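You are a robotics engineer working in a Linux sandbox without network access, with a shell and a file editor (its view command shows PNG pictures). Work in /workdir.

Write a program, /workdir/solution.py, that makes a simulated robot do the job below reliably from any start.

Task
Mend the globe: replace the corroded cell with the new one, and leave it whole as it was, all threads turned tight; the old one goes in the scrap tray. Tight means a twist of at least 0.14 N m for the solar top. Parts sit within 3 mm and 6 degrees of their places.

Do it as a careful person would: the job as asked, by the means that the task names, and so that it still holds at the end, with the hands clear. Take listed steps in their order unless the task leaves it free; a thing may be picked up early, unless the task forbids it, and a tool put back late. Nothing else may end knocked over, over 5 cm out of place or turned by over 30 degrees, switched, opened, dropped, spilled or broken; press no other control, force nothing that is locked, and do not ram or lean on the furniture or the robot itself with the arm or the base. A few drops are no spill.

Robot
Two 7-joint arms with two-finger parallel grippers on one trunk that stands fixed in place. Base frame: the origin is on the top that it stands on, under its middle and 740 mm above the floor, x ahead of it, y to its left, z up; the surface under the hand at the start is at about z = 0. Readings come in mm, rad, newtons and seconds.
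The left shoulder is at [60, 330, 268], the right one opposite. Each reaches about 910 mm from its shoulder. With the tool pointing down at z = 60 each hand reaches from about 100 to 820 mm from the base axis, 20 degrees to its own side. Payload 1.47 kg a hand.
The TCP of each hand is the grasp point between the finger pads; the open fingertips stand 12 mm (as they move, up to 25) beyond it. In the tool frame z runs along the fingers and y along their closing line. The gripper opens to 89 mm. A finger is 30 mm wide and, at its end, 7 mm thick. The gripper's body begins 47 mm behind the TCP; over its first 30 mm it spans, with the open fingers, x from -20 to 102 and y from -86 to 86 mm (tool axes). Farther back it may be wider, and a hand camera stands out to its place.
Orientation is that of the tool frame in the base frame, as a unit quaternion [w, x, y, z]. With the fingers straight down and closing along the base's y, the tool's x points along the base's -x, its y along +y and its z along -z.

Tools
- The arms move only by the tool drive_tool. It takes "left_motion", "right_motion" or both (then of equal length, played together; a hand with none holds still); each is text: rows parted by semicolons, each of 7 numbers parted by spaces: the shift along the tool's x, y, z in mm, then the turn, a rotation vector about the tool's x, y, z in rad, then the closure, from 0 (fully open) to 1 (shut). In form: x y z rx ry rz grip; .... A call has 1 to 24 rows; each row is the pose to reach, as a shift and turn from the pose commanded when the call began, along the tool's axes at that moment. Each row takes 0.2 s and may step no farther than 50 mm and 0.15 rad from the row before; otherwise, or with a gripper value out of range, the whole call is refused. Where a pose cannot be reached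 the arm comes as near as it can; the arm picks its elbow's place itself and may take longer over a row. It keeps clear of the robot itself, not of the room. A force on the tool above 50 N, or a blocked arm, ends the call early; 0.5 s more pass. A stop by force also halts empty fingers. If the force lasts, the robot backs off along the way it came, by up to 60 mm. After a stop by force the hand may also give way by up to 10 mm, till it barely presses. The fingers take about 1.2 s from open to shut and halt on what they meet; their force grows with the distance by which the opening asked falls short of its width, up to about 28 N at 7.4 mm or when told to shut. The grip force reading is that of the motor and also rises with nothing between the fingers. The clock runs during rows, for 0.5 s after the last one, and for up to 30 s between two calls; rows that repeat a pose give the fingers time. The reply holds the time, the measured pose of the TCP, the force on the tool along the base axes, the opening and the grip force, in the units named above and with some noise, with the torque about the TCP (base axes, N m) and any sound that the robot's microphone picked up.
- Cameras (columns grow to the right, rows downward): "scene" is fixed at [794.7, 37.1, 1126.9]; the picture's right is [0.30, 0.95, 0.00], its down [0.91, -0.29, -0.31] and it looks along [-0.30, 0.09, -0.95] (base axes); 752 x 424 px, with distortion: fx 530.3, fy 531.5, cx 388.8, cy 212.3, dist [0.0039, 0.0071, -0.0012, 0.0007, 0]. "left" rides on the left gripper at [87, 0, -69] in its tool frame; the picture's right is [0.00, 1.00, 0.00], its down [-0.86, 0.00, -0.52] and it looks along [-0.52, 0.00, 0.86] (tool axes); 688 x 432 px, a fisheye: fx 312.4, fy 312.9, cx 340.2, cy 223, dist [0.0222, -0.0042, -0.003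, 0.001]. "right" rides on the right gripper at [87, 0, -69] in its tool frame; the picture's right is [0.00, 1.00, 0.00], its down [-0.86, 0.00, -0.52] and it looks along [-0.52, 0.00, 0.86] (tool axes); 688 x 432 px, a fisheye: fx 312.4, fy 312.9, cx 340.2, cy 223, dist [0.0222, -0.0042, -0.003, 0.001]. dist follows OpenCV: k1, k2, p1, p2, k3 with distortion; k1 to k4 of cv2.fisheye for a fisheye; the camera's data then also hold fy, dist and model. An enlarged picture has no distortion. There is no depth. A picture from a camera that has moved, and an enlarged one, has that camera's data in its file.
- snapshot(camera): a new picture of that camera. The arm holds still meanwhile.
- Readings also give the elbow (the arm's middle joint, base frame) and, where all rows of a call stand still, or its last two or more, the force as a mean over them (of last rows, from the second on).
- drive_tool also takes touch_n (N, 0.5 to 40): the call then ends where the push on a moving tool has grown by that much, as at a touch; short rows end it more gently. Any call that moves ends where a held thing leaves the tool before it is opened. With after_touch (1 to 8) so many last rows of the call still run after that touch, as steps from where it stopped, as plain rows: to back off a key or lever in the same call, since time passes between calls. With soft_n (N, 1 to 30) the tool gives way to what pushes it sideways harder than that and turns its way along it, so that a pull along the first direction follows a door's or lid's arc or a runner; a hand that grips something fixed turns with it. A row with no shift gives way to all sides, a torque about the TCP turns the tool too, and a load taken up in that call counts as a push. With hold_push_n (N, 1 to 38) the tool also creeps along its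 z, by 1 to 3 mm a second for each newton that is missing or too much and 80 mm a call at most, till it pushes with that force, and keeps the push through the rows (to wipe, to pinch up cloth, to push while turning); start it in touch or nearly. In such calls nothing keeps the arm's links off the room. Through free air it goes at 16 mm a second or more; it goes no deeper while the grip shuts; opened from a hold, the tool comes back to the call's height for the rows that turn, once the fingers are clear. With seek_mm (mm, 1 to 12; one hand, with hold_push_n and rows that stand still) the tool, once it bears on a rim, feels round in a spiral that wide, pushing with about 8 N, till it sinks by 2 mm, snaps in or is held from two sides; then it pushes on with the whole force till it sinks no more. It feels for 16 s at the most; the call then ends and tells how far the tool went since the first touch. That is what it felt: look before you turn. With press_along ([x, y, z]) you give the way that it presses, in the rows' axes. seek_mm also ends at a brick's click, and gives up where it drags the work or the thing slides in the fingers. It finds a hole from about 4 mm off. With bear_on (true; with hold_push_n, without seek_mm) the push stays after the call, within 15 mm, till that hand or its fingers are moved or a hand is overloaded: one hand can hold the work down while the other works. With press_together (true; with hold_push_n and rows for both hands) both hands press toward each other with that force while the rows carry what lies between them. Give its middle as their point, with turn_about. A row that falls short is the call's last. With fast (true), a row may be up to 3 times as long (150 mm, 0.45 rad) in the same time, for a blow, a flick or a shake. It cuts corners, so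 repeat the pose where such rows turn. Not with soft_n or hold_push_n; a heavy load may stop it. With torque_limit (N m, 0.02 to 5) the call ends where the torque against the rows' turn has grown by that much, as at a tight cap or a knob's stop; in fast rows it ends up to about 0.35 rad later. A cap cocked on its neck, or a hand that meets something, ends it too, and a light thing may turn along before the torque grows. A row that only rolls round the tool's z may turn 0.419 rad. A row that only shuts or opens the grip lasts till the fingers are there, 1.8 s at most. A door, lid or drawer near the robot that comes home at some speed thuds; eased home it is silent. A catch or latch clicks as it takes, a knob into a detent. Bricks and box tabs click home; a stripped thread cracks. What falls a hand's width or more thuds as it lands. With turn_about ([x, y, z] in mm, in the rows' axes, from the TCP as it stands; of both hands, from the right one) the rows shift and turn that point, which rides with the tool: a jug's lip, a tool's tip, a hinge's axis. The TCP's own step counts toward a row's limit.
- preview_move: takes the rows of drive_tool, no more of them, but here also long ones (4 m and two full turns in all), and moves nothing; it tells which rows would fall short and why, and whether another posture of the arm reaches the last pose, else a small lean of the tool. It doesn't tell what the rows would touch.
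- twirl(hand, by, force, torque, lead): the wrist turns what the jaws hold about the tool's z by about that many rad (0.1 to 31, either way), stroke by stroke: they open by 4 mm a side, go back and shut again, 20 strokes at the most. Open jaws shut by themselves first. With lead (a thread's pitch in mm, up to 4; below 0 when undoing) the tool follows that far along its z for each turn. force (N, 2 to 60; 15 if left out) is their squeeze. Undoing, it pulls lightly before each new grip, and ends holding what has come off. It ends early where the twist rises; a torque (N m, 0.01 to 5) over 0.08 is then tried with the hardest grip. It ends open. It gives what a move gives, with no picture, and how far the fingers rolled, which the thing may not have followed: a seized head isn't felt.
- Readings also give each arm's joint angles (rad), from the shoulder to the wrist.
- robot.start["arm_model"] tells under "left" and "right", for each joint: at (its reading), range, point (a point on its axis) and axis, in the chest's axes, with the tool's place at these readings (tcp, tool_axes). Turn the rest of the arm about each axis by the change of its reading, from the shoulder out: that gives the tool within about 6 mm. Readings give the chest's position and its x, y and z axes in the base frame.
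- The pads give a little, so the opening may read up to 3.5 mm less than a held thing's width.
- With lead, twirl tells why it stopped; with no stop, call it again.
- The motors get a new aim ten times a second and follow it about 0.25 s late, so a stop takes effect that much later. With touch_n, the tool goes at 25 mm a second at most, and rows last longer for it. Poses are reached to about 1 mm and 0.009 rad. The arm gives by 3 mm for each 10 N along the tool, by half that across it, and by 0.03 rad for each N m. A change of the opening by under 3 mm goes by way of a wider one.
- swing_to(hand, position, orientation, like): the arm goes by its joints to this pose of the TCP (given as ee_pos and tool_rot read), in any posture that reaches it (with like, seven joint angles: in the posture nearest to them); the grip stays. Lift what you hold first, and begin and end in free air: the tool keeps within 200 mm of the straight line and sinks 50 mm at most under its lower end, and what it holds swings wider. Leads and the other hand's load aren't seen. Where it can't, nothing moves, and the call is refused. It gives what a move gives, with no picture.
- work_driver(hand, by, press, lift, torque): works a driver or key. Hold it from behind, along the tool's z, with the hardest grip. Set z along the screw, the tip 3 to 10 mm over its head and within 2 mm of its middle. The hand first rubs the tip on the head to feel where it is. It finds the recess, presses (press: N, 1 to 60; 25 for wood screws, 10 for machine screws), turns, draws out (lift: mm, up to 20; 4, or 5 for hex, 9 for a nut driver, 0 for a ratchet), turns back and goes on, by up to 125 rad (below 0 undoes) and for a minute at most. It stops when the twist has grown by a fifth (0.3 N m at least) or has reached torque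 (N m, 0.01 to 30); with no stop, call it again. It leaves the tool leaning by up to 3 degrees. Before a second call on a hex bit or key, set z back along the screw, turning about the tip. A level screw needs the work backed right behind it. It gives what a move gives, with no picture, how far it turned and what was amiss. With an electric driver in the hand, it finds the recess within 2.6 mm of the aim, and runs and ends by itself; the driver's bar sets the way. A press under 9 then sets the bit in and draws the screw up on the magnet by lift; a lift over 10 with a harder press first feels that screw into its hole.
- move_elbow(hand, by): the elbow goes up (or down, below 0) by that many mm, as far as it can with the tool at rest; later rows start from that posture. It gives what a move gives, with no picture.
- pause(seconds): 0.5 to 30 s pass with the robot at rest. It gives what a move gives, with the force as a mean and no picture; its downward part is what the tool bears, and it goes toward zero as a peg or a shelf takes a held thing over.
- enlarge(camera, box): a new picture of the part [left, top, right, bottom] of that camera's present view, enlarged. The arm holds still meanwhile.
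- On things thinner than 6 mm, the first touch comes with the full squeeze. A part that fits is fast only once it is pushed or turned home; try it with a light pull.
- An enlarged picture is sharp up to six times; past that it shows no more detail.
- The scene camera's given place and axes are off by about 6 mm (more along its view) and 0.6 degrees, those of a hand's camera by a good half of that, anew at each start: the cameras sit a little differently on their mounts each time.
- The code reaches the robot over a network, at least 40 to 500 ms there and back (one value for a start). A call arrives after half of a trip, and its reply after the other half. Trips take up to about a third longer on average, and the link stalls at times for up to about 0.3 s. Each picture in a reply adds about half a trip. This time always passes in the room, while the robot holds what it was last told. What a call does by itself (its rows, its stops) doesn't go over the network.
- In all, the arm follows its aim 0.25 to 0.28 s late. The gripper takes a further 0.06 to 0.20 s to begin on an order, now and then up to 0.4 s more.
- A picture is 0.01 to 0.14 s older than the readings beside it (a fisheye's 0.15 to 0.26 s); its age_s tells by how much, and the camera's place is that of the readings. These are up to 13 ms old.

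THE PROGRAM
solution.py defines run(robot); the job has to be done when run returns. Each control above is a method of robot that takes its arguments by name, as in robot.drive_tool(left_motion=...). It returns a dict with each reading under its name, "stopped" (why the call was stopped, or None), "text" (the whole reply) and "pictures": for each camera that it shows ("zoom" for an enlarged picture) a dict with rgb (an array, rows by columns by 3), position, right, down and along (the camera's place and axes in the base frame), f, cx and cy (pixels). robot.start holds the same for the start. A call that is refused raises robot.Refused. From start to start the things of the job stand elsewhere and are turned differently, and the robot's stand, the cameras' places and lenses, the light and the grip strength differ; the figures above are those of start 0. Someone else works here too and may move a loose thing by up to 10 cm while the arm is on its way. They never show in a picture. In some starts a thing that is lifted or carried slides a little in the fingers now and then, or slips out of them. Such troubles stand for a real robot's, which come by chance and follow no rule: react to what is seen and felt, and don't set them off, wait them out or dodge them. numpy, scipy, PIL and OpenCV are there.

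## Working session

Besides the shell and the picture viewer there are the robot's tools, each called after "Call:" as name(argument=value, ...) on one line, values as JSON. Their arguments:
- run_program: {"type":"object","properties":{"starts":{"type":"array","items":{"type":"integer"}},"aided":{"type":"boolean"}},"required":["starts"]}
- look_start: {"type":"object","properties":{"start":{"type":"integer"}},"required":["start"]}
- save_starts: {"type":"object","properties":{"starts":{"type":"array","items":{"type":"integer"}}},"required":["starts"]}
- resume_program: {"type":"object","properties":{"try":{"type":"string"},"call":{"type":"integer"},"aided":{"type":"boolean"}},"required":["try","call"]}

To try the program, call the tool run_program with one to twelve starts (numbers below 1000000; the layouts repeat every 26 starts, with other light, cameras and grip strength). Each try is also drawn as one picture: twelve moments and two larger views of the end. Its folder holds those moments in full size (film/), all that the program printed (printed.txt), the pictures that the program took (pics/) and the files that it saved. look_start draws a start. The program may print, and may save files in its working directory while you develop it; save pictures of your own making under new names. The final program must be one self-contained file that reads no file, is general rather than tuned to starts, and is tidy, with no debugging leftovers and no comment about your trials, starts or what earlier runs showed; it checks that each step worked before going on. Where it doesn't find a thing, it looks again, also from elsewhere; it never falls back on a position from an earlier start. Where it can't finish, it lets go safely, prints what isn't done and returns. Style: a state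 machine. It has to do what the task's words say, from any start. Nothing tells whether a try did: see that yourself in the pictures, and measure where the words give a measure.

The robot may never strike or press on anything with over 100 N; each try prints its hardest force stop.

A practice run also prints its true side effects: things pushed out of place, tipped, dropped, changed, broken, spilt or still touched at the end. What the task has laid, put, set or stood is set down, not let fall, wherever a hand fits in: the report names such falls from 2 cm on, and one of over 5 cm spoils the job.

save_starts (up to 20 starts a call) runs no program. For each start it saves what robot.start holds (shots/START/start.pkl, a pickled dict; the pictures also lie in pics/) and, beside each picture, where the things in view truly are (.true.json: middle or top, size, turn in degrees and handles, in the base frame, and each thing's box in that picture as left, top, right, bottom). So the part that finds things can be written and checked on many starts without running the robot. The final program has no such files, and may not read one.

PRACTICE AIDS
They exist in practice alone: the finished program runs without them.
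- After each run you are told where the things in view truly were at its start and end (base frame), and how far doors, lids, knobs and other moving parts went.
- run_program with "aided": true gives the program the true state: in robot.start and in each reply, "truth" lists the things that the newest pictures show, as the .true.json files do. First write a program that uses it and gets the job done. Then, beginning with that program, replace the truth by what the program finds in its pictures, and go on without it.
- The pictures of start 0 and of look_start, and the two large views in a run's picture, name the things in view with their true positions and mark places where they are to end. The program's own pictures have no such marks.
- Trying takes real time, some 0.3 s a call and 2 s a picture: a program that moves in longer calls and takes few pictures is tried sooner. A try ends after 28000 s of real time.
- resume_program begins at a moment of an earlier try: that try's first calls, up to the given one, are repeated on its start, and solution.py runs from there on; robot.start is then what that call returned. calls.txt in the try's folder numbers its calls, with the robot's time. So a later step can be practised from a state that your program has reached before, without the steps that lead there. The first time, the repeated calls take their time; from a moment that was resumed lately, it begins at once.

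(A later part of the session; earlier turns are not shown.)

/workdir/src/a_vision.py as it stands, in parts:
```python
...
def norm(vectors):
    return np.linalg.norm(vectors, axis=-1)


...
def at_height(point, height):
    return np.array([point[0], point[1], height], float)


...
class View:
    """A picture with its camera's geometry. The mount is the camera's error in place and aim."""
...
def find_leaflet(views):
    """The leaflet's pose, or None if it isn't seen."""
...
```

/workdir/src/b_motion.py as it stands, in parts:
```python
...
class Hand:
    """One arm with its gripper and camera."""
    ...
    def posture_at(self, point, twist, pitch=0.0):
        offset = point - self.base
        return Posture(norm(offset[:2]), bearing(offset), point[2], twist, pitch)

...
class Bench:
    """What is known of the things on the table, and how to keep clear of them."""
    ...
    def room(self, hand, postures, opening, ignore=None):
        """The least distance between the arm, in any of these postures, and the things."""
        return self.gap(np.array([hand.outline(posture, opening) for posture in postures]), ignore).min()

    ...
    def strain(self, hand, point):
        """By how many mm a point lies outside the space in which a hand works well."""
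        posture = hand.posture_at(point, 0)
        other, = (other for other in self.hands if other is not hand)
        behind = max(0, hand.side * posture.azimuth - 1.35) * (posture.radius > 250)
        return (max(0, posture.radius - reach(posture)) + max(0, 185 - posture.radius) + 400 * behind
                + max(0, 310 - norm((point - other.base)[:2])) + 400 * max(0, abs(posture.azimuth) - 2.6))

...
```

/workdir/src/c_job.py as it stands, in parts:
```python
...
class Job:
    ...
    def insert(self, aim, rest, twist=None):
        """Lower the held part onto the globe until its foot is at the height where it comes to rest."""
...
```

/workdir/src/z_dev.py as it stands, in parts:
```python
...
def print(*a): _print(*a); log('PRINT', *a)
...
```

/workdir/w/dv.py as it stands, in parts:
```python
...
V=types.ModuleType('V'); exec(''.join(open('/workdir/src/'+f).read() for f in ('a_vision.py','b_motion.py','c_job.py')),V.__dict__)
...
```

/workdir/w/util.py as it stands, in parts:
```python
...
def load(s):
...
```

```bash
cd /workdir && sed -n 330,630p src/c_job.py; cat src/z_dev.py
```

```text
        hand.raise_elbow()

    def vantage(self, point, twist):
        """The posture at a point, drawn in as far as the arm's reach demands."""
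        posture = self.hand.posture_at(point, twist)
        return posture._replace(radius=np.clip(posture.radius, 190, reach(posture)))

    def park(self, hand):
        if norm(hand.position - hand.pose_of(hand.rest)[0]) > 20:
            self.travel(hand.rest, hand)

    def take_hand(self, first, then=None):
        """Go on with the hand that best reaches a point, and if it can another one, too."""
        def cost(hand):
            points = [first] if then is None else [first, then]
            far = max(norm((point - hand.base)[:2]) for point in points)
            strains = [self.bench.strain(hand, point) for point in points]
            return 3 * strains[0] + sum(strains) + 0.1 * max(far - 450, 0) + 25 * (hand is not self.hand)

        if self.hand is None or not self.hand.load:
            self.hand = min(self.hands, key=cost)
        for other in self.hands:
            if other is not self.hand:
                self.park(other)
        if not self.hand.calibrated and self.bench.strain(self.hand, self.at_neck()) < 20:
            self.calibrate()

    def pass_on_unless_reaching(self, point):
        """If the hand can't bring its load to a point, leave the load for the other one."""
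        if self.bench.strain(self.hand, point) > 20:
            part = self.hand.load
            self.set_down(self.bench.free_spot(self.hands))
            raise Trouble(f"the {part.name} is left for the other hand")

    # ------------------------------------------------------------------------ looking

    def further_views(self):
        """Lists of new views: at first none, then from one place over the table after another."""
        yield []
        for (radius, azimuth, twist), hand in product(((430, 0.7, 0), (480, 0.1, 0), (260, 1.2, -1.2)), self.hands):
            for other in self.hands:
                if other is not hand:
                    self.park(other)
            hand.release(0)
            self.travel(Posture(radius, hand.side * azimuth, 370, hand.side * twist, 0), hand)
            yield [hand.look(), self.link.look("scene")]

    def locate_globe(self, view):
        """Measure the globe's axis anew in a view from near by; return its edge pixels."""
        fit = fit_globe(view, self.bench.globe)
        if fit is None:
            raise Trouble("the globe is not where it was")
        self.bench.globe = fit[0]
        return fit[1]

    def view_globe(self, twist=None):
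        """Look down at the globe's neck, past whatever the hand holds."""
        hand = self.hand
        if twist is None:
            twist, _ = self.bench.best_twist(hand, at_height(self.bench.globe, 165), 89, "globe")
        aside = 30 * level(hand.posture_at(self.bench.globe, twist).azimuth + twist)
        goal = hand.posture_at(self.at_neck() - aside, twist)
        if norm(hand.position[:2] - self.bench.globe[:2]) < 40 and hand.position[2] > 210:
            hand.move(goal)
        else:
            self.travel(goal)
        view = hand.look()
        self.locate_globe(view)
        return view

    def calibrate(self):
        """Find how the hand's camera sits on its mount, from views of the globe from all sides."""
        hand, bench = self.hand, self.bench
        low, high = self.twist_range()
        views, edges = [], []
        for share, height, ahead, aside in ((0.5, 330, -60, 0), (0.95, 250, -20, 40), (0.7, 240, 20, -50),
                                            (0.3, 240, -70, 0), (0.05, 250, -20, 0)):
            twist = low + share * (high - low)
            axes = hand.pose_of(hand.posture_at(bench.globe, twist))[1]
            goal = self.vantage(at_height(bench.globe, height) + axes @ [ahead, aside, 0], twist)
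            if bench.room(hand, [goal], 89) > 20 and bench.strain(hand, hand.pose_of(goal)[0]) < 20:
                self.travel(goal)
                views.append(hand.look())
                edges.append(self.locate_globe(views[-1]))
        if len(views) < 2:
            raise Trouble("there is no room to look at the globe")
        hand.mount = fit_mount(views, edges, bench.globe)
        hand.calibrated = True
        bench.views += views

    def note_part(self, part, views, rejected=()):
        """Remember where most of these views show a loose part, and return that place or None."""
        places = [place for view in views for place, _ in spot_part(self.bench, part, view, part.colour)
                  if all(norm((place - wrong)[:2]) > 40 for wrong in rejected)]
        self.bench.parts.pop(part, None)
        if not places:
            return None
        place = max(places, key=lambda one: sum(norm(one - other) < 40 for other in places) - norm(one) / 1000)
        self.bench.parts[part] = Lie(at_height(place, part.length / 2), UP)
        return place

    def in_tray(self, place):
        if place is None:
            return False
        along, across = np.abs(in_frame(place, self.bench.boxes[TRAY]))
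        return along < TRAY.length / 2 and across < TRAY.width / 2

    def examine(self, part, place):
        """Look at a loose part from two sides until it is seen at rest; return how it lies, or None."""
        hand, bench = self.hand, self.bench
        hand.release(0)
        for _ in range(5):
            grasp = at_height(place, part.hold)
            twist, _ = bench.best_twist(hand, grasp, 89 * (1 - part.closure), part)
            sightings = []
            for rise, turn in ((115, -math.copysign(0.8, twist)), (55, 0)):
                goal = self.vantage(at_height(place, part.hold + rise), twist + turn)
                if sightings:
                    hand.move(goal._replace(height=hand.position[2]))
                    hand.move(goal)
                else:
                    self.travel(goal)
                view = hand.look()
                found = spot_part(bench, part, view, part.colour)
                if not found:
                    return None
                before = place
                place, outline = min(found, key=lambda one: norm(one[0] - before))
                bench.parts[part] = Lie(at_height(place, part.length / 2), UP)
                if norm((place - before)[:2]) > 20:
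                    break
                sightings.append((view, outline))
            else:
                lie = fit_lie(part, sightings, place)
                if lie:
                    bench.parts[part] = lie
                    return lie
        return None

    def find(self, part, destination):
        """Look for a loose part, first where it was last seen; end with a hand over it."""
        bench, rejected = self.bench, []
        further = self.further_views()
        while True:
            if part in bench.parts:
                place = bench.parts[part].middle
                self.take_hand(at_height(place, part.hold + 55), destination)
                lie = self.examine(part, place)
                if lie:
                    return lie
                rejected.append(place)
            views = next(further, None)
            if views is None:
                raise Trouble(f"the {part.name} is nowhere to be seen")
            self.note_part(part, views or [self.hand.look(), self.link.look("scene")], rejected)

    # ------------------------------------------------------------------------ handling parts

    def close_on(self, part, point):
        """Go straight down to a point and grip the part there."""
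        hand = self.hand
        hand.release(part.closure)
        hand.settle(at_height(point, hand.position[2]))
        if hand.lower(hand.position[2] - point[2] - 1, 6, step=5):
            raise Trouble(f"the hand met something on its way down to the {part.name}")
        hand.settle(point)
        hand.grip(1)
        if not hand.holds(part):
            raise Trouble(f"the fingers missed the {part.name}")

    def lift(self, part):
        self.hand.load = part
        self.bench.parts.pop(part, None)
        self.hand.shift(55 * UP, 8)

    def let_go(self, part):
        self.hand.ease()
        self.hand.release(part.closure)
        self.hand.shift(60 * UP, 15)

    def fetch(self, part, destination):
        """Pick up a loose part with a hand that can bring it to the destination."""
        lie = self.find(part, destination)
        self.close_on(part, lie.middle + (part.hold - part.length / 2) * UP)
        self.lift(part)
        self.pass_on_unless_reaching(destination)

    def set_down(self, place):
        """Stand the held part on a place, by touch."""
        hand, part = self.hand, self.hand.load
        point = place + part.hold * UP
        twist, _ = self.bench.best_twist(hand, point, 89 * (1 - part.closure))
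        self.travel(hand.posture_at(point + 40 * UP, twist))
        if not hand.lower(48, 3):
            raise Trouble(f"there is nothing to stand the {part.name} on")
        self.let_go(part)
        self.bench.parts[part] = Lie(place + part.length / 2 * UP, UP)

    def set_aside(self):
        self.set_down(self.bench.free_spot([self.hand]))

    def take_from_globe(self, part, twist=None):
        hand, globe = self.hand, self.bench.globe
        hand.settle(at_height(globe, 222), twist)
        self.close_on(part, at_height(globe, part.seat + part.hold))

    def insert(self, aim, rest, twist=None):
        """Lower the held part onto the globe until its foot is at the height where it comes to rest."""
        hand, part, bench = self.hand, self.hand.load, self.bench
        aim = aim - bench.globe if norm(aim[:2]) > 20 else aim
        foot = fit_held(hand, self.view_globe(twist))
        heading = hand.posture.azimuth + hand.posture.twist
        point = at_height(bench.globe + aim, rest) - hand.axes @ foot
        twist = hand.posture.twist + wrap(heading - bearing(point - hand.base) - hand.posture.twist)
        hand.settle(point + 55 * UP, twist)
        hand.settle(point + 45 * UP)
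        if not hand.lower(52, 3, step=2.5):
            raise Trouble(f"the {part.name} met nothing on the globe")
        if hand.position[2] > point[2] + 6:
            hand.drive([np.zeros(6)] * 4, hold_push_n=6, seek_mm=4)
            hand.ease()
            hand.lower(max(hand.position[2] - point[2], 0) + 5, 3, step=2)
        if hand.position[2] > point[2] + 20:
            raise Trouble(f"the {part.name} does not go into its place")

    # ------------------------------------------------------------------------ the thread

    def twist_range(self):
        """The widest range of twist in which the hand turns freely on the solar top."""
        hand, runs = self.hand, [[]]
        grasp = at_height(self.bench.globe, TOP.seat + TOP.hold)
        for twist in np.linspace(-TWIST_LIMIT, TWIST_LIMIT, 45):
            if self.bench.room(hand, [hand.posture_at(grasp, twist)], 89, "globe") > 12:
                runs[-1].append(twist)
            else:
                runs.append([])
        widest = max(runs, key=len)
        if len(widest) < 10:
            raise Trouble("there is no room to turn the solar top")
        return widest[0], widest[-1]

    def regrip_top(self, twist):
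        hand = self.hand
        hand.ease()
        height = hand.position[2]
        hand.release(0.05)
        while abs(hand.posture.twist - twist) > 0.05:
            hand.roll(np.clip(hand.posture.twist - twist, -2.8, 2.8), 0.4)
        self.link.call("pause", seconds=0.5)
        self.locate_globe(hand.look())
        hand.settle(at_height(self.bench.globe, height))
        hand.grip(1)
        if not hand.holds(TOP):
            raise Trouble("the fingers missed the solar top")

    def comes_free(self, part):
        """Pull lightly on the part in the fingers, and lift it if it follows."""
        hand = self.hand
        hand.ease()
        for _ in range(6):
            hand.shift(1.5 * UP)
            if hand.force()[2] < -3.5:
                return False
        self.lift(part)
        return True

    def screw_down(self, free_turn):
        """Turn the top in the fingers until it is tight, briskly for as far as it surely runs free.

        Once it resists, it is turned in small steps, with a push that keeps the globe from turning along.
        """
        hand = self.hand
        low, high = self.twist_range()
        hand.load, self.tight = None, False
        turn, small_steps, hard_steps = 0.0, 0, 0
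        while turn < 22 and not self.tight:
            if hand.posture.twist < low + (0.1 if small_steps else 0.8):
                self.regrip_top(high)
            before = hand.posture.twist
            if small_steps:
                hand.roll(0.06, 0.02, hold_push_n=9)
                torque = hand.torque()
                small_steps = 4 if torque > 0.09 else small_steps - 1
                hard_steps += torque > 0.17
                self.tight = torque > TIGHT or hard_steps > 5
            else:
                angle = min(before - low - 0.5, 2.8)
                step, limit = (0.28, 0.15) if turn + angle < free_turn else (0.12, 0.08)
                if hand.roll(angle, step, hold_push_n=5, torque_limit=limit) or hand.torque() > 0.08:
                    small_steps = 4
            turn += max(before - hand.posture.twist, 0.2)
        self.let_go(TOP)


def run(robot):
    Job(robot).run()


# ======================= development footer
import pickle as _pk, time as _tm, traceback as _tb
np.set_printoptions(precision=2, suppress=True, linewidth=200)
_LOG = open('log.txt', 'w', buffering=1); _print = print; _T = {}; _J = []
def log(*a): _print(*a, file=_LOG)
def print(*a): _print(*a); log('PRINT', *a)
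def _tr(n):
    t = _T.get(n); return None if t is None else np.array(t.get('centre', t.get('top')), float)
_call = Link.call
def _c(self, tool, **a):
    r = _call(self, tool, **a)
    for t in r.get('truth') or []: _T[t['name']] = t
    x = [l for l in r['text'].split('\n') if not l.startswith(('left_', 'right_', 'time', 'chest', 'left joints', 'right joints', 'head pan')) and 'as much as was asked' not in l and l and l != 'taken' and 'an f, cx' not in l]
    if x or tool not in ('drive_tool', 'snapshot', 'pause'): log('    >', r.get('time'), tool, str(x)[:260])
    if tool == 'snapshot':
        c = a['camera']; h = [h for h in _J[0].hands if h.name == c]
        with open('looks.pkl', 'ab') as f: _pk.dump(dict(cam=c, time=self.readings['time'], pic={k: v for k, v in r['pictures'][c].items() if k != 'rgb'}, truth=r.get('truth'), T=_T, mount=h[0].mount if h else np.zeros(6), load=h[0].load.name if h and h[0].load else None, who=[f.name for f in _tb.extract_stack() if f.filename == _tb.extract_stack()[-1].filename and f.name[0] != '_'], now={k: v for k, v in self.readings.items() if k not in ('pictures', 'truth', 'arm_model')}), f)
    return r
Link.call = _c
def _st(h): return f"t={h.link.readings['time']} {h.name[0]} p={h.position.round(1)} b={h.posture.twist:.2f} F={h.reading('force')} Mz={h.reading('torque')[2]} w={h.reading('grip_width')} ez={h.reading('elbow')[2]:.0f}"
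def _wrapm(cls, n, post=None):
    f = getattr(cls, n)
    def _g(self, *a, **k):
        r = f(self, *a, **k); h = self if cls is Hand else self.hand
        log(f'[{n}]', *[x.name if hasattr(x, 'name') else x for x in a], '->', r, _st(h) if h else '', post(self, a, r) if post else ''); return r
    setattr(cls, n, _g)
def _err(n, p):
    t = _tr(n); return '' if t is None or p is None else f'ERR {n} {np.array(p) - t[:len(p)]}'
_wrapm(Job, 'survey', lambda s, a, r: f"{_err('globe lantern', s.bench.globe[:2])} leaf={s.bench.leaflet} boxes={ {b.name: p for b, p in s.bench.boxes.items()} } parts={ {b.name: p.middle for b, p in s.bench.parts.items()} }")
_wrapm(Job, 'inspect', lambda s, a, r: f"{_err('globe lantern', s.bench.globe[:2])} crown={s.crown and s.crown.name} {s.crown and s.crown_foot - at_height(s.bench.globe, s.crown.seat)}")
_wrapm(Job, 'calibrate', lambda s, a, r: f"mount={s.hand.mount[:3]} {np.degrees(s.hand.mount[3:])}")
_wrapm(Job, 'examine', lambda s, a, r: _err(a[0].name, r and r.middle))
for _n in ('close_on', 'insert', 'set_down', 'regrip_top', 'comes_free', 'screw_down', 'recover'): _wrapm(Job, _n)
for _n in ('lower', 'torque'): _wrapm(Hand, _n)
_fh = fit_held
def fit_held(hand, view):
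    r = _fh(hand, view); t = _tr(hand.load.name)
    log('   held', hand.load.name, r, '' if t is None else f"true {hand.axes.T @ (t - hand.load.length / 2 * UP - hand.position)} tilt {_T[hand.load.name]['tilt']}"); return r
_fo = fit_outline
def fit_outline(s, *a):
    r = _fo(s, *a)
    if len(s) > 1: log('   fit', r[0], round(r[1], 2))
    return r
def run(robot):
    job = Job(robot); _J.append(job)
    for t in robot.start.get('truth') or []: _T[t['name']] = t
    try: job.run()
    except Exception: log(_tb.format_exc()); raise
    log('END', job.link.readings['time'], 'cpu', _tm.process_time())
```

```bash
cd /workdir && for f in w/dv.py w/util.py w/t_fit.py w/t_sur.py w/s.sh; do echo "== $f"; cat $f; done
```

```text
== w/dv.py
import sys; sys.path.insert(0,'/workdir/w')
from util import *
import types
V=types.ModuleType('V'); exec(''.join(open('/workdir/src/'+f).read() for f in ('a_vision.py','b_motion.py','c_job.py')),V.__dict__)
np.set_printoptions(precision=2,suppress=True,linewidth=200)
def tc(l,n):
    t=l['T'].get(n); return None if t is None else np.array(t.get('centre',t.get('top')),float)
def crop(v,c,colour,pts=None,half=70,k=3,txt='',gain=1.0):
    x,y=int(c[0])-half,int(c[1])-half
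    M=np.float32([[k,0,-x*k+(k-1)/2],[0,k,-y*k+(k-1)/2]])
    im=cv2.warpAffine(np.clip(v.image[:,:,::-1]*gain,0,2)**.7*150,M,(2*half*k,)*2,flags=cv2.INTER_CUBIC).clip(0,255).astype(np.uint8)
    T=lambda p:((np.array(p)-[x,y])*k+(k-1)/2).round().astype(np.int32)
    if colour:
        for o in v.patches(colour): cv2.polylines(im,[T(o)],True,(0,255,255),1)
    if pts is not None: cv2.polylines(im,[cv2.convexHull(T(v.project(pts)))],True,(255,0,255),1)
    cv2.putText(im,txt,(3,14),0,.45,(255,255,0)); return im
def sheet(ims,cols,out='/tmp/m1.png'):
    ims=list(ims)
    while len(ims)%cols: ims.append(ims[0]*0)
    cv2.imwrite(out,np.vstack([np.hstack(ims[i:i+cols]) for i in range(0,len(ims),cols)]))
== w/util.py
import pickle, json, numpy as np, cv2
def load(s):
    d=pickle.load(open(f'/workdir/shots/{s}/start.pkl','rb')); T={}
    for ss in (s,s%26,s%26+26):
        for c in ('scene','left','right'):
            try:
                for t in json.load(open(f'/workdir/shots/{ss}/pics/000_{c}.true.json'))['things']:
                    t['c']=np.array(t.get('centre',t.get('top'))); T.setdefault(t['name'],t)
            except FileNotFoundError: pass
    return d,T
def proj(p,P):
    d=np.asarray(P,float)-p['position']; x,y,z=d@p['right'],d@p['down'],d@p['along']
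    x,y=x/z,y/z; r2=x*x+y*y; k=p.get('dist')
    if p.get('model')=='radial':
        f=1+k[0]*r2+k[1]*r2**2; x,y=x*f+2*k[2]*x*y+k[3]*(r2+2*x*x),y*f+k[2]*(r2+2*y*y)+2*k[3]*x*y
    elif p.get('model')=='fisheye':
        r=np.sqrt(r2)+1e-9; t=np.arctan(r); f=t*(1+k[0]*t**2+k[1]*t**4+k[2]*t**6+k[3]*t**8)/r; x,y=x*f,y*f
    return np.stack([p['f']*x+p['cx'],p.get('fy',p['f'])*y+p['cy']],-1)
import glob, os
def looks(run):
    L=[]
    with open(run+'/looks.pkl','rb') as f:
        while True:
            try: L.append(pickle.load(f))
            except EOFError: break
    F=[x for x in sorted(glob.glob(run+'/pics/*.png')) if '/000_' not in x]
    out=[]; 
    for l in L:
        while F:
            f=F.pop(0); j=json.load(open(f[:-3]+'json'))
            if l['cam'] in f.split('/')[-1] and np.allclose(j['position'],l['pic']['position'],atol=.11): break
        l['file']=f; l['pic']['rgb']=cv2.imread(f)[:,:,::-1].copy(); out.append(l)
    return out
== w/t_fit.py
import sys,time; sys.path.insert(0,'w')
from dv import *
from scipy.spatial.transform import Rotation
UP=V.UP; P={p.name:p for p in (V.TOP,V.CAP,V.NEW_CELL,V.OLD_CELL)}
class H:
    def __init__(s,l=None,y=0):
        s.base=np.array([60,y,0.])
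        if l: c=l['cam']; s.position=np.array(l['now'][c+'_ee_pos']); s.axes=Rotation.from_quat(np.roll(l['now'][c+'_tool_rot'],-1)).as_matrix()
for run in sys.argv[1:]:
    L=looks(run); M={}; out=[]; b=V.Bench([H(y=330),H(y=-330)]); print('==',run)
    if not L[3].get('truth'): continue
    for cam in('left','right'):
        S=[]
        for l in [l for l in L if l['cam']==cam and 'calibrate' in l['who']][-5:]:
            c=tc(l,'globe lantern'); a,m,s=V.fit_globe(V.View(l['pic']),c+[12,-12,0],5); S.append(s); out.append(m)
        if S: M[cam]=V.fit_mount(S,c); print(cam,M[cam][:3],np.degrees(M[cam][3:]),np.array(out)); out=[]
    prev=None
    for l in L:
        if l['cam'] not in M or 'calibrate' in l['who'] or 'survey' in l['who']: continue
        v=V.View(l['pic'],M[l['cam']]); w=l['who']; h=H(l); c=tc(l,'globe lantern'); b.globe=V.at_height(c,0)
        if 'view_globe' in w or 'regrip_top' in w:
            a,m,s=V.fit_globe(v,c+[3,3,0],.3); x=f"{w[2]:16s} globe {((a-c)@h.axes)[:2]} {m:.1f} {np.isfinite(s[1]).sum()}"
            if 'inspect' in w:
                p,f=V.fit_crown(v,a); x+=f" crown {p and p.name} {p and (f+p.length/2*UP-tc(l,p.name))@h.axes}"
            if l['load']:
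                p=P[l['load']]; x+=f" held {p.name} {(V.fit_held(h,p,v)+h.position+p.length/2*UP-tc(l,p.name))@h.axes}"
            print(x)
        if 'examine' in w:
            p=V.NEW_CELL if 'put_in_new_cell' in w else V.CAP if 'press_on_cap' in w else V.TOP if 'put_on_top' in w else V.OLD_CELL
            t=tc(l,p.name); f=V.spot_part(b,p,v)
            if not f: print('no spot',p.name); continue
            pl,o=min(f,key=lambda q:np.linalg.norm(q[0]-t))
            if prev and prev[0] is p and h.position[2]<prev[3]-30:
                t0=time.time(); lie=V.fit_lie(p,[prev[1:3],(v,o)],pl); print('   examine',p.name,lie and ((lie.middle-t)@h.axes,lie.axis),round(time.time()-t0,1))
            prev=(p,v,o,h.position[2])
== w/t_sur.py
import sys,time; sys.path.insert(0,'w')
from dv import *
class H:
    def __init__(s,y=0): s.base=np.array([60,y,0.])
for s in range(int(sys.argv[1]),int(sys.argv[2])):
    d,T=load(s); vs=[V.View(d['pictures'][c]) for c in('scene','left','right')]; b=V.Bench([H(330),H(-330)])
    b.leaflet=V.find_leaflet(vs); t0=time.time(); g=V.find_globe(b,vs); b.globe=g; t1=time.time()-t0
    e=lambda p,n:None if p is None else (p[:2]-T[n]['c'][:2]).round() if n in T else p.round()
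    print(s,e(g,'globe lantern'),e(V.find_box(b,V.TRAY,vs),'scrap tray'),e(V.find_box(b,V.BOARD,vs),'cell board'),*[e(p,'new cell') for v in vs for p,_ in V.spot_part(b,V.NEW_CELL,v)],'| false',[len([1 for v in vs for _ in V.spot_part(b,p,v)]) for p in (V.TOP,V.CAP,V.OLD_CELL)],round(t1,1))
== w/s.sh
# short log view
cd /workdir; grep -v -e '^\[lower\]' -e '^\[torque\]' -e regrip_top -e move_elbow -e "pause \[\]" -e 'torque grew' $1/log.txt | sed 's/ ez=[0-9]*//; s/Mz=[-0-9.]* //; s/array//g; s/Lie(.*) t=/t=/' | cut -c1-${2:-200}
```

View /workdir/start0/pics/000_scene.png

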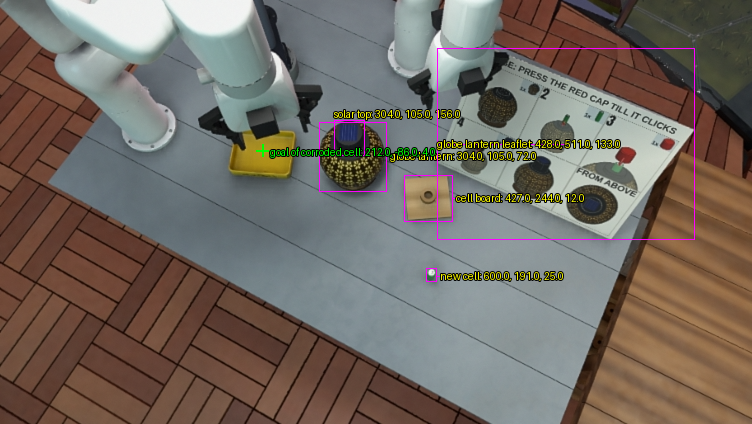

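```bash
cd /workdir && ls runs/015_start0 runs/015_start0/pics | head -70; sh w/s.sh runs/015_start0 220; cat shots/0/pics/000_scene.true.json | head -c 3000
```

```text
runs/015_start0:
calls.txt
film
film.png
log.txt
looks.pkl
pics
printed.txt
solution.py

runs/015_start0/pics:
000_left.json
000_left.png
000_right.json
000_right.png
000_scene.json
000_scene.png
005_scene.json
005_scene.png
006_left.json
006_left.png
007_right.json
007_right.png
010_right.json
010_right.png
013_right.json
013_right.png
015_right.json
015_right.png
018_right.json
018_right.png
020_right.json
020_right.png
023_right.json
023_right.png
049_right.json
049_right.png
064_right.json
064_right.png
099_right.json
099_right.png
126_right.json
126_right.png
128_right.json
128_right.png
146_right.json
146_right.png
154_right.json
154_right.png
156_right.json
156_right.png
160_left.json
160_left.png
162_left.json
162_left.png
165_left.json
165_left.png
167_left.json
167_left.png
169_left.json
169_left.png
173_left.json
173_left.png
176_left.json
176_left.png
191_left.json
191_left.png
210_left.json
210_left.png
213_left.json
[survey] -> inspect  ERR globe lantern [12.17  0.3 ] leaf=[511.2  436.2    0.82] boxes={'scrap tray': ([210.15, -84.52,   1.2 ]), 'cell board': ([426.38, 243.65,   2.9 ])} parts={'new cell': ([596.82, 195.29,  25.  ])}
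[calibrate] -> None t=43.7 r p=[291.  120.7 251.2] b=-1.98 F=[ 0.1  0.2 -0.1] w=88.6 mount=[ 0.84 -1.45  0.88] [0.29 0.55 0.02]
[inspect] -> take_off_top t=48.5 r p=[288.5  75.1 247.7] b=0.01 F=[ 0.2 -0.4 -0.9] w=88.6 ERR globe lantern [-1.28  0.93] crown=solar top [-0.15 -1.38 -0.24]
[close_on] solar top [302.72 105.93 162.  ] -> None t=67.7 r p=[303.  105.9 162.3] b=-2.19 F=[ 0.7 -0.3  0.8] w=58.0 
[comes_free] solar top -> True t=130.0 r p=[304.8 104.9 230.5] b=2.20 F=[ 0.2 -0.6  0. ] w=57.2 
[set_down] [470. -10.   0.] -> None t=144.7 r p=[470.5  -8.8  89.9] b=1.23 F=[0.4 0.6 0.4] w=88.9 
[inspect] -> pull_off_cap t=148.7 r p=[322.5  82.2 249.1] b=1.22 F=[ 0.2  0.4 -0.4] w=88.9 ERR globe lantern [-0.59  0.93] crown=contact cap [0.3  0.2  2.51]
    > 165.6 drive_tool ['heard: pop']
[close_on] contact cap [304.41 105.93 171.  ] -> None t=165.6 r p=[304.2 106.1 170.6] b=1.22 F=[ 0.3 -0.2  0. ] w=33.7 
[set_down] [ 390. -150.    0.] -> None t=185.8 r p=[ 390.5 -146.8   85. ] b=1.10 F=[-1.2 -0.2 -0.2] w=61.6 
[inspect] -> scrap_old_cell t=190.2 r p=[317.4  78.6 251. ] b=0.97 F=[ 0.5  0.5 -0.5] w=61.6 ERR globe lantern [-0.56  0.91] crown=corroded cell [0.16 0.38 0.82]
[close_on] corroded cell [304.12 105.93 171.  ] -> None t=208.5 r p=[303.9 106.1 171.2] b=0.86 F=[-0.4  0.2  0.2] w=17.8 
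[set_down] [211.7  -87.03   4.  ] -> None t=228.5 r p=[210.7 -90.8 121.1] b=0.74 F=[ 0.1 -0.4  0.2] w=44.8 
[inspect] -> put_in_new_cell t=232.6 r p=[313.   78.8 250.3] b=0.73 F=[0.5 0.2 0.4] w=44.3 ERR globe lantern [-0.85  1.01] crown=None None
[calibrate] -> None t=262.4 l p=[325.9 116.6 248.5] b=-1.99 F=[ 0.8 -0.1  0.3] w=89.1 mount=[-0.89  1.13 -3.07] [-0.08 -0.46  0.47]
   fit [599.45 191.13   1.54   2.9 ] 0.61
[examine] new cell [596.82 195.29  25.  ] -> t=273.1 l p=[596.  196.2 113.5] b=-0.00 F=[0.5 0.2 1.2] w=89.1 ERR new cell [-0.55  0.13  1.54]
[close_on] new cell [599.45 191.13  58.54] -> None t=288.9 l p=[600.2 190.9  58.9] b=-0.00 F=[0.2 0.  0.1] w=18.1 
   held new cell [-3.75  0.   61.15] true [ 0.24 -0.22 58.8 ] tilt 1
    > 310.4 drive_tool ['the left tool went since the first touch: [-0.5, 0.5, -27.0]', 'stopped in row 4 (left hand): it sank and bears again, or is held from two sides; the commanded pose is now the measured one']
[insert] [304.86 105.52   0.  ] 114.0 -> None t=313.9 l p=[305.6 104.3 173. ] b=0.00 F=[-0.6  0.4  0.1] w=18.1 
[inspect] -> press_on_cap t=320.5 l p=[281.3 127.9 249.9] b=-0.00 F=[0.5 0.1 0.3] w=44.3 ERR globe lantern [-0.08  0.62] crown=new cell [0.06 0.05 3.02]
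   fit [ 388.43 -146.85    1.83    2.13] 0.36
[examine] contact cap [ 390. -150.   13.] -> t=330.7 l p=[ 388.  -146.    84.1] b=0.01 F=[-0.4 -0.6  0.2] w=88.7 ERR contact cap [-0.57  1.15  1.83]
[close_on] contact cap [ 388.43 -146.85   28.83] -> None t=345.3 l p=[ 388.  -147.5   29.2] b=0.00 F=[0.4 0.1 0. ] w=34.0 
   held contact cap [ 0.49  0.   26.65] true [ 0.62 -0.14 28.5 ] tilt 0
    > 366.9 drive_tool ['the left tool went since the first touch: [-0.9, 1.8, -16.9]', 'stopped in row 4 (left hand): it sank and bears again, or is held from two sides; the commanded pose is now the measured one']
[insert] [  0.06   0.05 117.02] 145.0 -> None t=370.4 l p=[304.8 105.8 174.6] b=-0.00 F=[0.  0.4 0.3] w=34.0 
    > 373.0 drive_tool ['heard: snap']
[inspect] -> put_on_top t=379.5 l p=[283.4 125.2 249.9] b=-0.00 F=[-0.1 -0.2  0.2] w=61.9 ERR globe lantern [-0.12  0.42] crown=contact cap [-0.13  0.66  2.74]
   fit [468.38  -9.32   2.43   2.07] 0.5
[examine] solar top [470. -10.  22.] -> t=389.2 l p=[470.2 -10.4  83.5] b=0.01 F=[-0.1 -0.9 -0.7] w=88.6 ERR solar top [-0.62  0.68  2.43]
[close_on] solar top [468.38  -9.32  30.43] -> None t=404.8 l p=[467.4  -9.6  30.6] b=0.01 F=[-0.8 -0.1  0.5] w=58.2 
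   held solar top [ 0.82  0.   28.01] true [ 2.02  0.29 30.8 ] tilt 0
    > 431.6 drive_tool ['the left tool went since the first touch: [-2.5, -0.7, -5.2]', 'stopped in row 4 (left hand): it sank and bears again, or is held from two sides; the commanded pose is now the measured one']
[insert] [304.88 105.42   0.  ] 138.5 2.2 -> None t=435.0 l p=[304.7 104.  169.2] b=2.14 F=[ 0.1  0.5 -0.3] w=58.2 
[screw_down] -> None t=529.4 l p=[306.2 105.6 224.1] b=0.49 F=[ 0.   0.7 -0.1] w=88.8 
[inspect] -> finish t=530.8 l p=[277.6 115.4 251.2] b=0.37 F=[ 0.4 -0.5  0.8] w=88.8 ERR globe lantern [0.44 0.18] crown=solar top [-1.88  1.05 -0.89]
PRINT The globe is mended: new cell in, cap clicked home, top tight, old cell in the tray.
END 537.4 cpu 23.853797035
{"time_s": 0.0, "things": [{"name": "globe lantern", "centre": [304.0, 105.0, 72.0], "size": [143.0, 143.0, 144.0], "yaw": 70.0, "tilt": 0, "foot_top_z": [0.0, 144.0], "box": [319, 122, 386, 191]}, {"name": "new cell", "centre": [600.0, 191.0, 25.0], "size": [18.0, 18.0, 50.0], "yaw": 35.0, "tilt": 0, "foot_top_z": [0.0, 50.0], "box": [426, 268, 436, 281]}, {"name": "solar top", "centre": [304.0, 105.0, 156.0], "size": [58.0, 58.0, 44.0], "yaw": 70.0, "tilt": 0, "foot_top_z": [134.0, 178.0], "box": [334, 120, 364, 155]}, {"name": "scrap tray", "top": [212.0, -86.0, 4.0], "size": [134.0, 104.0], "yaw": 68.0}, {"name": "cell board", "centre": [427.0, 244.0, 12.0], "size": [100.0, 100.0, 24.0], "yaw": 77.0, "tilt": 0, "foot_top_z": [0.0, 24.0], "box": [404, 175, 452, 221]}, {"name": "globe lantern leaflet", "centre": [428.0, 511.0, 133.0], "size": [420.0, 193.0, 265.0], "yaw": 46.0, "tilt": 0, "foot_top_z": [0.0, 265.0], "box": [437, 48, 694, 239]}]}
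```

```bash
cd /workdir && sh w/s.sh runs/015_start17 200 | head -60; echo; sh w/s.sh runs/015_start6 200 | head -8;  echo; sh w/s.sh runs/015_start8 200 | head -8; grep -l "missed" runs/01[345]*/log.txt
```

```text
[survey] -> inspect  ERR globe lantern [0.6  1.64] leaf=[423.   328.4    0.65] boxes={'scrap tray': ([  93.86, -103.92,    0.57]), 'cell board': ([392.24, 157.78,   2.33])} parts={'new cell': ([437.32
PRINT inspect: the globe is not where it was
[recover] -> None t=30.8 r p=[290.6  39.7 310.2] b=1.97 F=[ 0.1  0.1 -0.2] w=88.4 
[calibrate] -> None t=54.8 r p=[257.9  16.9 249.9] b=-1.98 F=[ 1.1 -0.7  1.3] w=88.4 mount=[0.98 1.45 5.18] [-0.15 -0.29  0.08]
[inspect] -> take_off_top t=59.2 r p=[249.3 -24.7 250.1] b=-0.12 F=[0.8 0.9 1.2] w=88.4 ERR globe lantern [1.14 0.14] crown=solar top [-1.29 -1.13  1.25]
[close_on] solar top [268.14  -0.86 162.  ] -> None t=76.7 r p=[267.5  -0.9 161.8] b=-2.20 F=[-1.9 -2.2 -0.1] w=57.9 
[comes_free] solar top -> True t=144.3 r p=[270.4  -3.3 229.6] b=2.20 F=[-0.2 -0.1 -0.4] w=56.8 
[set_down] [470. -40.   0.] -> None t=157.9 r p=[471.2 -39.9  89.4] b=1.72 F=[-1.  -0.2 -0.1] w=88.7 
[inspect] -> pull_off_cap t=161.8 r p=[298.1 -16.1 248.1] b=1.71 F=[ 0.1  0.1 -0.4] w=88.7 ERR globe lantern [-0.1  -1.28] crown=contact cap [0.03 0.19 3.7 ]
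    > 174.5 drive_tool ['heard: pop']
[close_on] contact cap [270.9   -3.28 171.  ] -> None t=174.5 r p=[270.5  -3.2 171.5] b=1.71 F=[0.7 0.1 0.4] w=33.9 
[set_down] [ 370. -180.    0.] -> None t=194.8 r p=[ 370.1 -178.5   87.6] b=0.86 F=[-0.3 -0.3  0.5] w=61.9 
[inspect] -> scrap_old_cell t=198.8 r p=[276.3 -33.3 250. ] b=0.73 F=[ 0.2 -0.2 -0.1] w=61.9 ERR globe lantern [-0.34 -0.77] crown=corroded cell [0.29 0.35 0.84]
[close_on] corroded cell [271.79  -2.46 171.  ] -> None t=214.7 r p=[271.8  -2.  170.8] b=0.62 F=[-0.2 -0.4  0.2] w=17.7 
[set_down] [  98.84 -115.59    4.  ] -> None t=234.3 r p=[ 101.9 -116.   120.7] b=0.01 F=[ 0.1 -1.  -0.6] w=45.1 
[inspect] -> put_in_new_cell t=238.3 r p=[255.8 -28.3 248.8] b=0.00 F=[0.  0.2 0.8] w=45.1 ERR globe lantern [ 1.01 -0.38] crown=None None
   fit [441.61 143.2    9.69   2.82] 0.75
[examine] new cell [437.32 138.56  25.  ] -> t=248.3 r p=[436.5 139.2 112.3] b=-1.22 F=[ 0.2  0.1 -0.2] w=88.9 ERR new cell [0.61 0.2  1.69]
[close_on] new cell [441.61 143.2   66.69] -> None t=263.0 r p=[440.7 143.8  66.8] b=-1.22 F=[-0.3 -0.4 -1.3] w=17.5 
   held new cell [-24.     0.    98.01] true [ 1.04 -0.21 58.9 ] tilt 1
PRINT put_in_new_cell: the new cell met nothing on the globe
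[set_down] [ 470. -150.    0.] -> None t=301.9 r p=[ 469.2 -150.9  118. ] b=0.49 F=[-0.2 -0.2  0. ] w=44.7 
[recover] -> None t=304.6 r p=[ 470.5 -150.1  178.2] b=0.48 F=[ 0.  -0.1  0. ] w=71.6 
[inspect] -> put_in_new_cell t=308.4 r p=[265.  -31.8 251.4] b=0.36 F=[-1.  -0.1  0.6] w=71.6 ERR globe lantern [-0.34 -0.59] crown=None None
   fit [ 471.31 -148.91    1.69    0.91] 0.5
[examine] new cell [ 470. -150.   25.] -> t=318.2 r p=[ 466.1 -148.5  112.6] b=0.49 F=[-0.2  0.5 -0.3] w=88.7 ERR new cell [0.31 0.09 1.69]
[close_on] new cell [ 471.31 -148.91   58.69] -> None t=331.2 r p=[ 471.2 -149.5   58.9] b=0.49 F=[-1.2 -0.3  0.2] w=17.5 
   held new cell [-16.72   0.    84.46] true [ 1.09 -0.67 58.49] tilt 1
[insert] [270.66  -2.59   0.  ] 114.0 -> None t=348.1 r p=[272.6  15.  202.7] b=0.43 F=[0.2 0.6 0.9] w=17.5 
[inspect] -> put_in_new_cell t=354.7 r p=[257.6 -30.9 249.4] b=0.13 F=[0.1 0.7 0. ] w=44.4 ERR globe lantern [ 0.93 -0.71] crown=new cell [ -11.47    2.81 -143.57]
[close_on] new cell [271.93  -2.71 171.  ] -> None t=369.2 r p=[272.1  -2.6 171.1] b=0.13 F=[-0.4  0.1  0.3] w=16.5 
   held new cell [15.88  0.   27.57] true [17.92 -0.16 26.91] tilt 0
    > 394.1 drive_tool ['the right tool went since the first touch: [0.2, -10.7, -1.9]']
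PRINT put_in_new_cell: the new cell slipped out of the hand
[recover] -> None t=398.8 r p=[263.1 -26.8 227.4] b=0.10 F=[ 0.3 -0.1  0.4] w=26.8 
[inspect] -> put_in_new_cell t=400.0 r p=[256.1 -27.5 250. ] b=0.01 F=[-0.6  0.4 -0.4] w=26.8 ERR globe lantern [0.2  0.22] crown=new cell [ -4.66   0.06 -60.01]
[close_on] new cell [271.2   -1.78 171.  ] -> None t=417.1 r p=[271.3  -2.1 171.1] b=0.02 F=[-0.1  0.5  0. ] w=17.6 
   held new cell [-19.16   0.    56.07] true [ 7.19 -0.16 35.69] tilt 20
    > 447.8 drive_tool ['the right tool went since the first touch: [-4.3, 1.7, 0.2]']
[insert] [271.2   -1.78   0.  ] 114.0 -> None t=451.1 r p=[279.   18.1 179.5] b=-0.01 F=[1.4 1.  0. ] w=17.6 
    > 454.7 drive_tool ['heard: thud']
[inspect] -> put_in_new_cell t=457.6 r p=[256.4 -26.1 249.9] b=-0.00 F=[ 0.4  0.5 -0.7] w=44.3 ERR globe lantern [-0.13 -0.23] crown=None None
   fit [386.09 265.61  13.84   0.81] 10.93
   fit [386.45 265.31  12.91   0.82] 10.83
   fit [386.4  265.7   13.03   0.81] 10.87
   fit [386.3  265.59  12.52   0.81] 10.93
   fit [386.8  265.49  13.02   0.82] 10.83
[examine] new cell [373.33 277.05  25.  ] -> None t=499.0 r p=[379.5 275.7 112.8] b=-1.95 F=[-0.2  0.  -0.9] w=89.0 
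PRINT put_in_new_cell: the new cell is nowhere to be seen
[recover] -> None t=569.1 r p=[152.3 -88.8 430.6] b=-1.20 F=[-0.4 -0.4 -1. ] w=89.0 
[inspect] -> put_in_new_cell t=573.1 r p=[252.6 -28.4 247.4] b=-0.01 F=[-0.2  0.3 -0.1] w=89.0 ERR globe lantern [ 0.06 -0.71] crown=None None
   fit [383.75 266.82  11.14   0.81] 10.94
   fit [386.94 265.28  14.64   0.81] 10.86
   fit [387.38 265.23  13.76   0.81] 10.93
   fit [386.46 265.35  13.18   0.81] 10.87
   fit [387.25 265.28  13.81   0.81] 10.91
[examine] new cell [373.33 277.05  25.  ] -> None t=612.8 r p=[378.6 276.9 111.2] b=-1.96 F=[ 0.2  0.  -0.1] w=89.0 
PRINT put_in_new_cell: the new cell is nowhere to be seen
[recover] -> None t=681.8 r p=[154.1 -87.6 433.9] b=-1.20 F=[ 0.1  0.5 -0.5] w=89.0 
[inspect] -> put_in_new_cell t=685.9 r p=[253.6 -27.4 249. ] b=-0.00 F=[-0.8  0.   0.7] w=89.0 ERR globe lantern [ 1.07 -0.05] crown=None None

[survey] -> inspect  ERR globe lantern [-1.29  1.82] leaf=[ 334.8  -377.2     5.02] boxes={'scrap tray': ([222.36, 167.36,   1.14]), 'cell board': ([ 187.46, -267.92,    3.13])} parts={'new cell': ([ 
PRINT inspect: there is no room to turn the solar top
[recover] -> None t=28.2 r p=[ 323.5 -425.7  443.4] b=1.00 F=[0.9 0.2 0.6] w=88.7 
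PRINT inspect: there is no room to turn the solar top
[recover] -> None t=33.6 r p=[ 324.3 -426.1  500.7] b=1.00 F=[ 0.2 -1.  -0.3] w=88.7 
PRINT inspect: there is no room to turn the solar top
[recover] -> None t=39.0 r p=[ 323.2 -423.8  560.9] b=0.99 F=[ 1.2 -0.7 -0.3] w=88.7 
PRINT inspect: there is no room to turn the solar top

[survey] -> inspect  ERR globe lantern [-219.69  511.53] leaf=[ 334.8  -322.6     4.78] boxes={'scrap tray': ([231.32, 223.37,   2.06]), 'cell board': ([ 233.82, -222.41,    3.08])} parts={'new cell':
PRINT inspect: there is no room to turn the solar top
[recover] -> None t=24.6 l p=[323.8 425.1 438.6] b=-1.00 F=[ 0.6 -0.5 -0.3] w=88.9 
PRINT inspect: there is no room to turn the solar top
[recover] -> None t=29.9 l p=[324.9 425.  499.5] b=-1.00 F=[ 0.4 -0.9 -0.4] w=88.9 
PRINT inspect: there is no room to turn the solar top
[recover] -> None t=35.2 l p=[324.  425.7 559.4] b=-1.00 F=[-0.3  0.   0.7] w=88.9 
PRINT inspect: there is no room to turn the solar top
runs/015_start24/log.txt
```

```bash
cd /workdir && cat > w/t_room.py <<'EOF'
import sys,time; sys.path.insert(0,'w')
from dv import *
class L:
    def __init__(s,d): s.readings=d
for s in range(26):
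    d,T=load(s); l=L(d); hs=[V.Hand(l,n) for n in ('left','right')]; b=V.Bench(hs)
    vs=[V.View(d['pictures'][c]) for c in('scene','left','right')]; b.leaflet=V.find_leaflet(vs)
    g=V.at_height(T['globe lantern']['c'],0); b.globe=g
    b.boxes[V.TRAY]=np.r_[T['scrap tray']['c'][:2],np.radians(T['scrap tray']['yaw'])]
    out=f"{s} globe {g[:2]} "
    for h in hs:
        st=b.strain(h,V.at_height(g,250)); 
        if st>20: out+=f" {h.name[0]}: strain {st:.0f}"; continue
        rooms=np.array([b.room(h,[h.posture_at(V.at_height(g,162),t)],89,'globe') for t in np.linspace(-2.2,2.2,23)])
        out+=f" {h.name[0]}: st {st:.0f} r={np.linalg.norm(g-h.base):.0f} "+''.join('#' if r>12 else '+' if r>0 else '.' for r in rooms)
    print(out, 'cell',T['new cell']['c'][:2],[round(b.strain(h,V.at_height(T['new cell']['c'],110))) for h in hs],'tray',[round(b.strain(h,V.at_height(T['scrap tray']['c'],100))) for h in hs])
EOF
python w/t_room.py
```

```text
0 globe [304. 105.]  l: st 0 r=332 ####################### r: st 0 r=499 ####################### cell [600. 191.] [0, 56] tray [23, 0]
1 globe [256. 100.]  l: st 0 r=302 ####################### r: st 8 r=473 ####################### cell [358. 215.] [0, 0] tray [35, 0]
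2 globe [454. 111.]  l: st 0 r=451 ####################### r: st 0 r=591 ####################### cell [315. 222.] [0, 33] tray [0, 0]
3 globe [307. -13.]  l: st 0 r=423 ####################### r: st 0 r=402 ####################### cell [176.  88.] [0, 42] tray [131, 0]
4 globe [354.  65.]  l: st 0 r=396 ####################### r: st 0 r=492 ####################### cell [441. 323.] [0, 61] tray [30, 0]
5 globe [359.  51.]  l: st 0 r=409 ####################### r: st 0 r=484 ####################### cell [403. 214.] [0, 0] tray [21, 0]
6 globe [ 116. -129.]  l: strain 141 r: st 0 r=209 ####################### cell [  12. -141.] [244, 0] tray [0, 82]
7 globe [245. -48.]  l: st 0 r=421 ####################### r: st 0 r=337 ####################### cell [ 228. -190.] [91, 0] tray [0, 109]
8 globe [160. -26.]  l: st 0 r=370 ####################### r: st 0 r=320 ####################### cell [ 197. -219.] [134, 9] tray [0, 105]
9 globe [376. 150.]  l: st 0 r=364 ####################### r: st 0 r=575 ####################### cell [502.  25.] [0, 0] tray [0, 0]
10 globe [336.  95.]  l: st 0 r=362 ####################### r: st 0 r=507 ####################### cell [464.  37.] [0, 0] tray [6, 0]
11 globe [486.  36.]  l: st 0 r=518 ####################### r: st 0 r=562 ####################### cell [428. 194.] [0, 0] tray [0, 0]
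12 globe [284.  69.]  l: st 0 r=344 ####################### r: st 0 r=458 ####################### cell [411. 195.] [0, 0] tray [51, 0]
13 globe [317.  28.]  l: st 0 r=397 ####################### r: st 0 r=441 ####################### cell [189. 117.] [0, 61] tray [14, 0]
14 globe [155. 153.]  l: st 0 r=201 ####################### r: strain 120 cell [317. 116.] [0, 0] tray [96, 0]
15 globe [176. -41.]  l: st 0 r=389 ####################### r: st 0 r=311 ####################### cell [ 289. -136.] [10, 0] tray [0, 79]
16 globe [479. -53.]  l: st 0 r=568 ####################### r: st 0 r=502 ####################### cell [600.  81.] [0, 0] tray [0, 0]
17 globe [267.  -1.]  l: st 0 r=390 ####################### r: st 0 r=389 ####################### cell [441. 143.] [0, 0] tray [144, 0]
18 globe [453. -30.]  l: st 0 r=533 ####################### r: st 0 r=494 ####################### cell [617. 125.] [0, 25] tray [5, 0]
19 globe [358. 172.]  l: st 0 r=337 ####################### r: st 0 r=584 ####################### cell [415.  22.] [0, 0] tray [0, 0]
20 globe [312.  44.]  l: st 0 r=381 ####################### r: st 0 r=451 ####################### cell [350. 186.] [0, 0] tray [49, 0]
21 globe [ 508. -190.]  l: strain 29 r: st 0 r=469 ####################### cell [561. -28.] [0, 0] tray [0, 0]
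22 globe [442.  32.]  l: st 0 r=484 ####################### r: st 0 r=526 ####################### cell [627. -70.] [0, 0] tray [28, 0]
23 globe [328.  92.]  l: st 0 r=358 ####################### r: st 0 r=500 ####################### cell [527. 142.] [0, 0] tray [113, 0]
24 globe [486.  16.]  l: st 0 r=529 ####################### r: st 0 r=549 ####################### cell [ 705. -102.] [82, 0] tray [0, 0]
25 globe [246.  41.]  l: st 0 r=344 ####################### r: st 0 r=415 ####################### cell [386. 193.] [0, 0] tray [170, 0]
```

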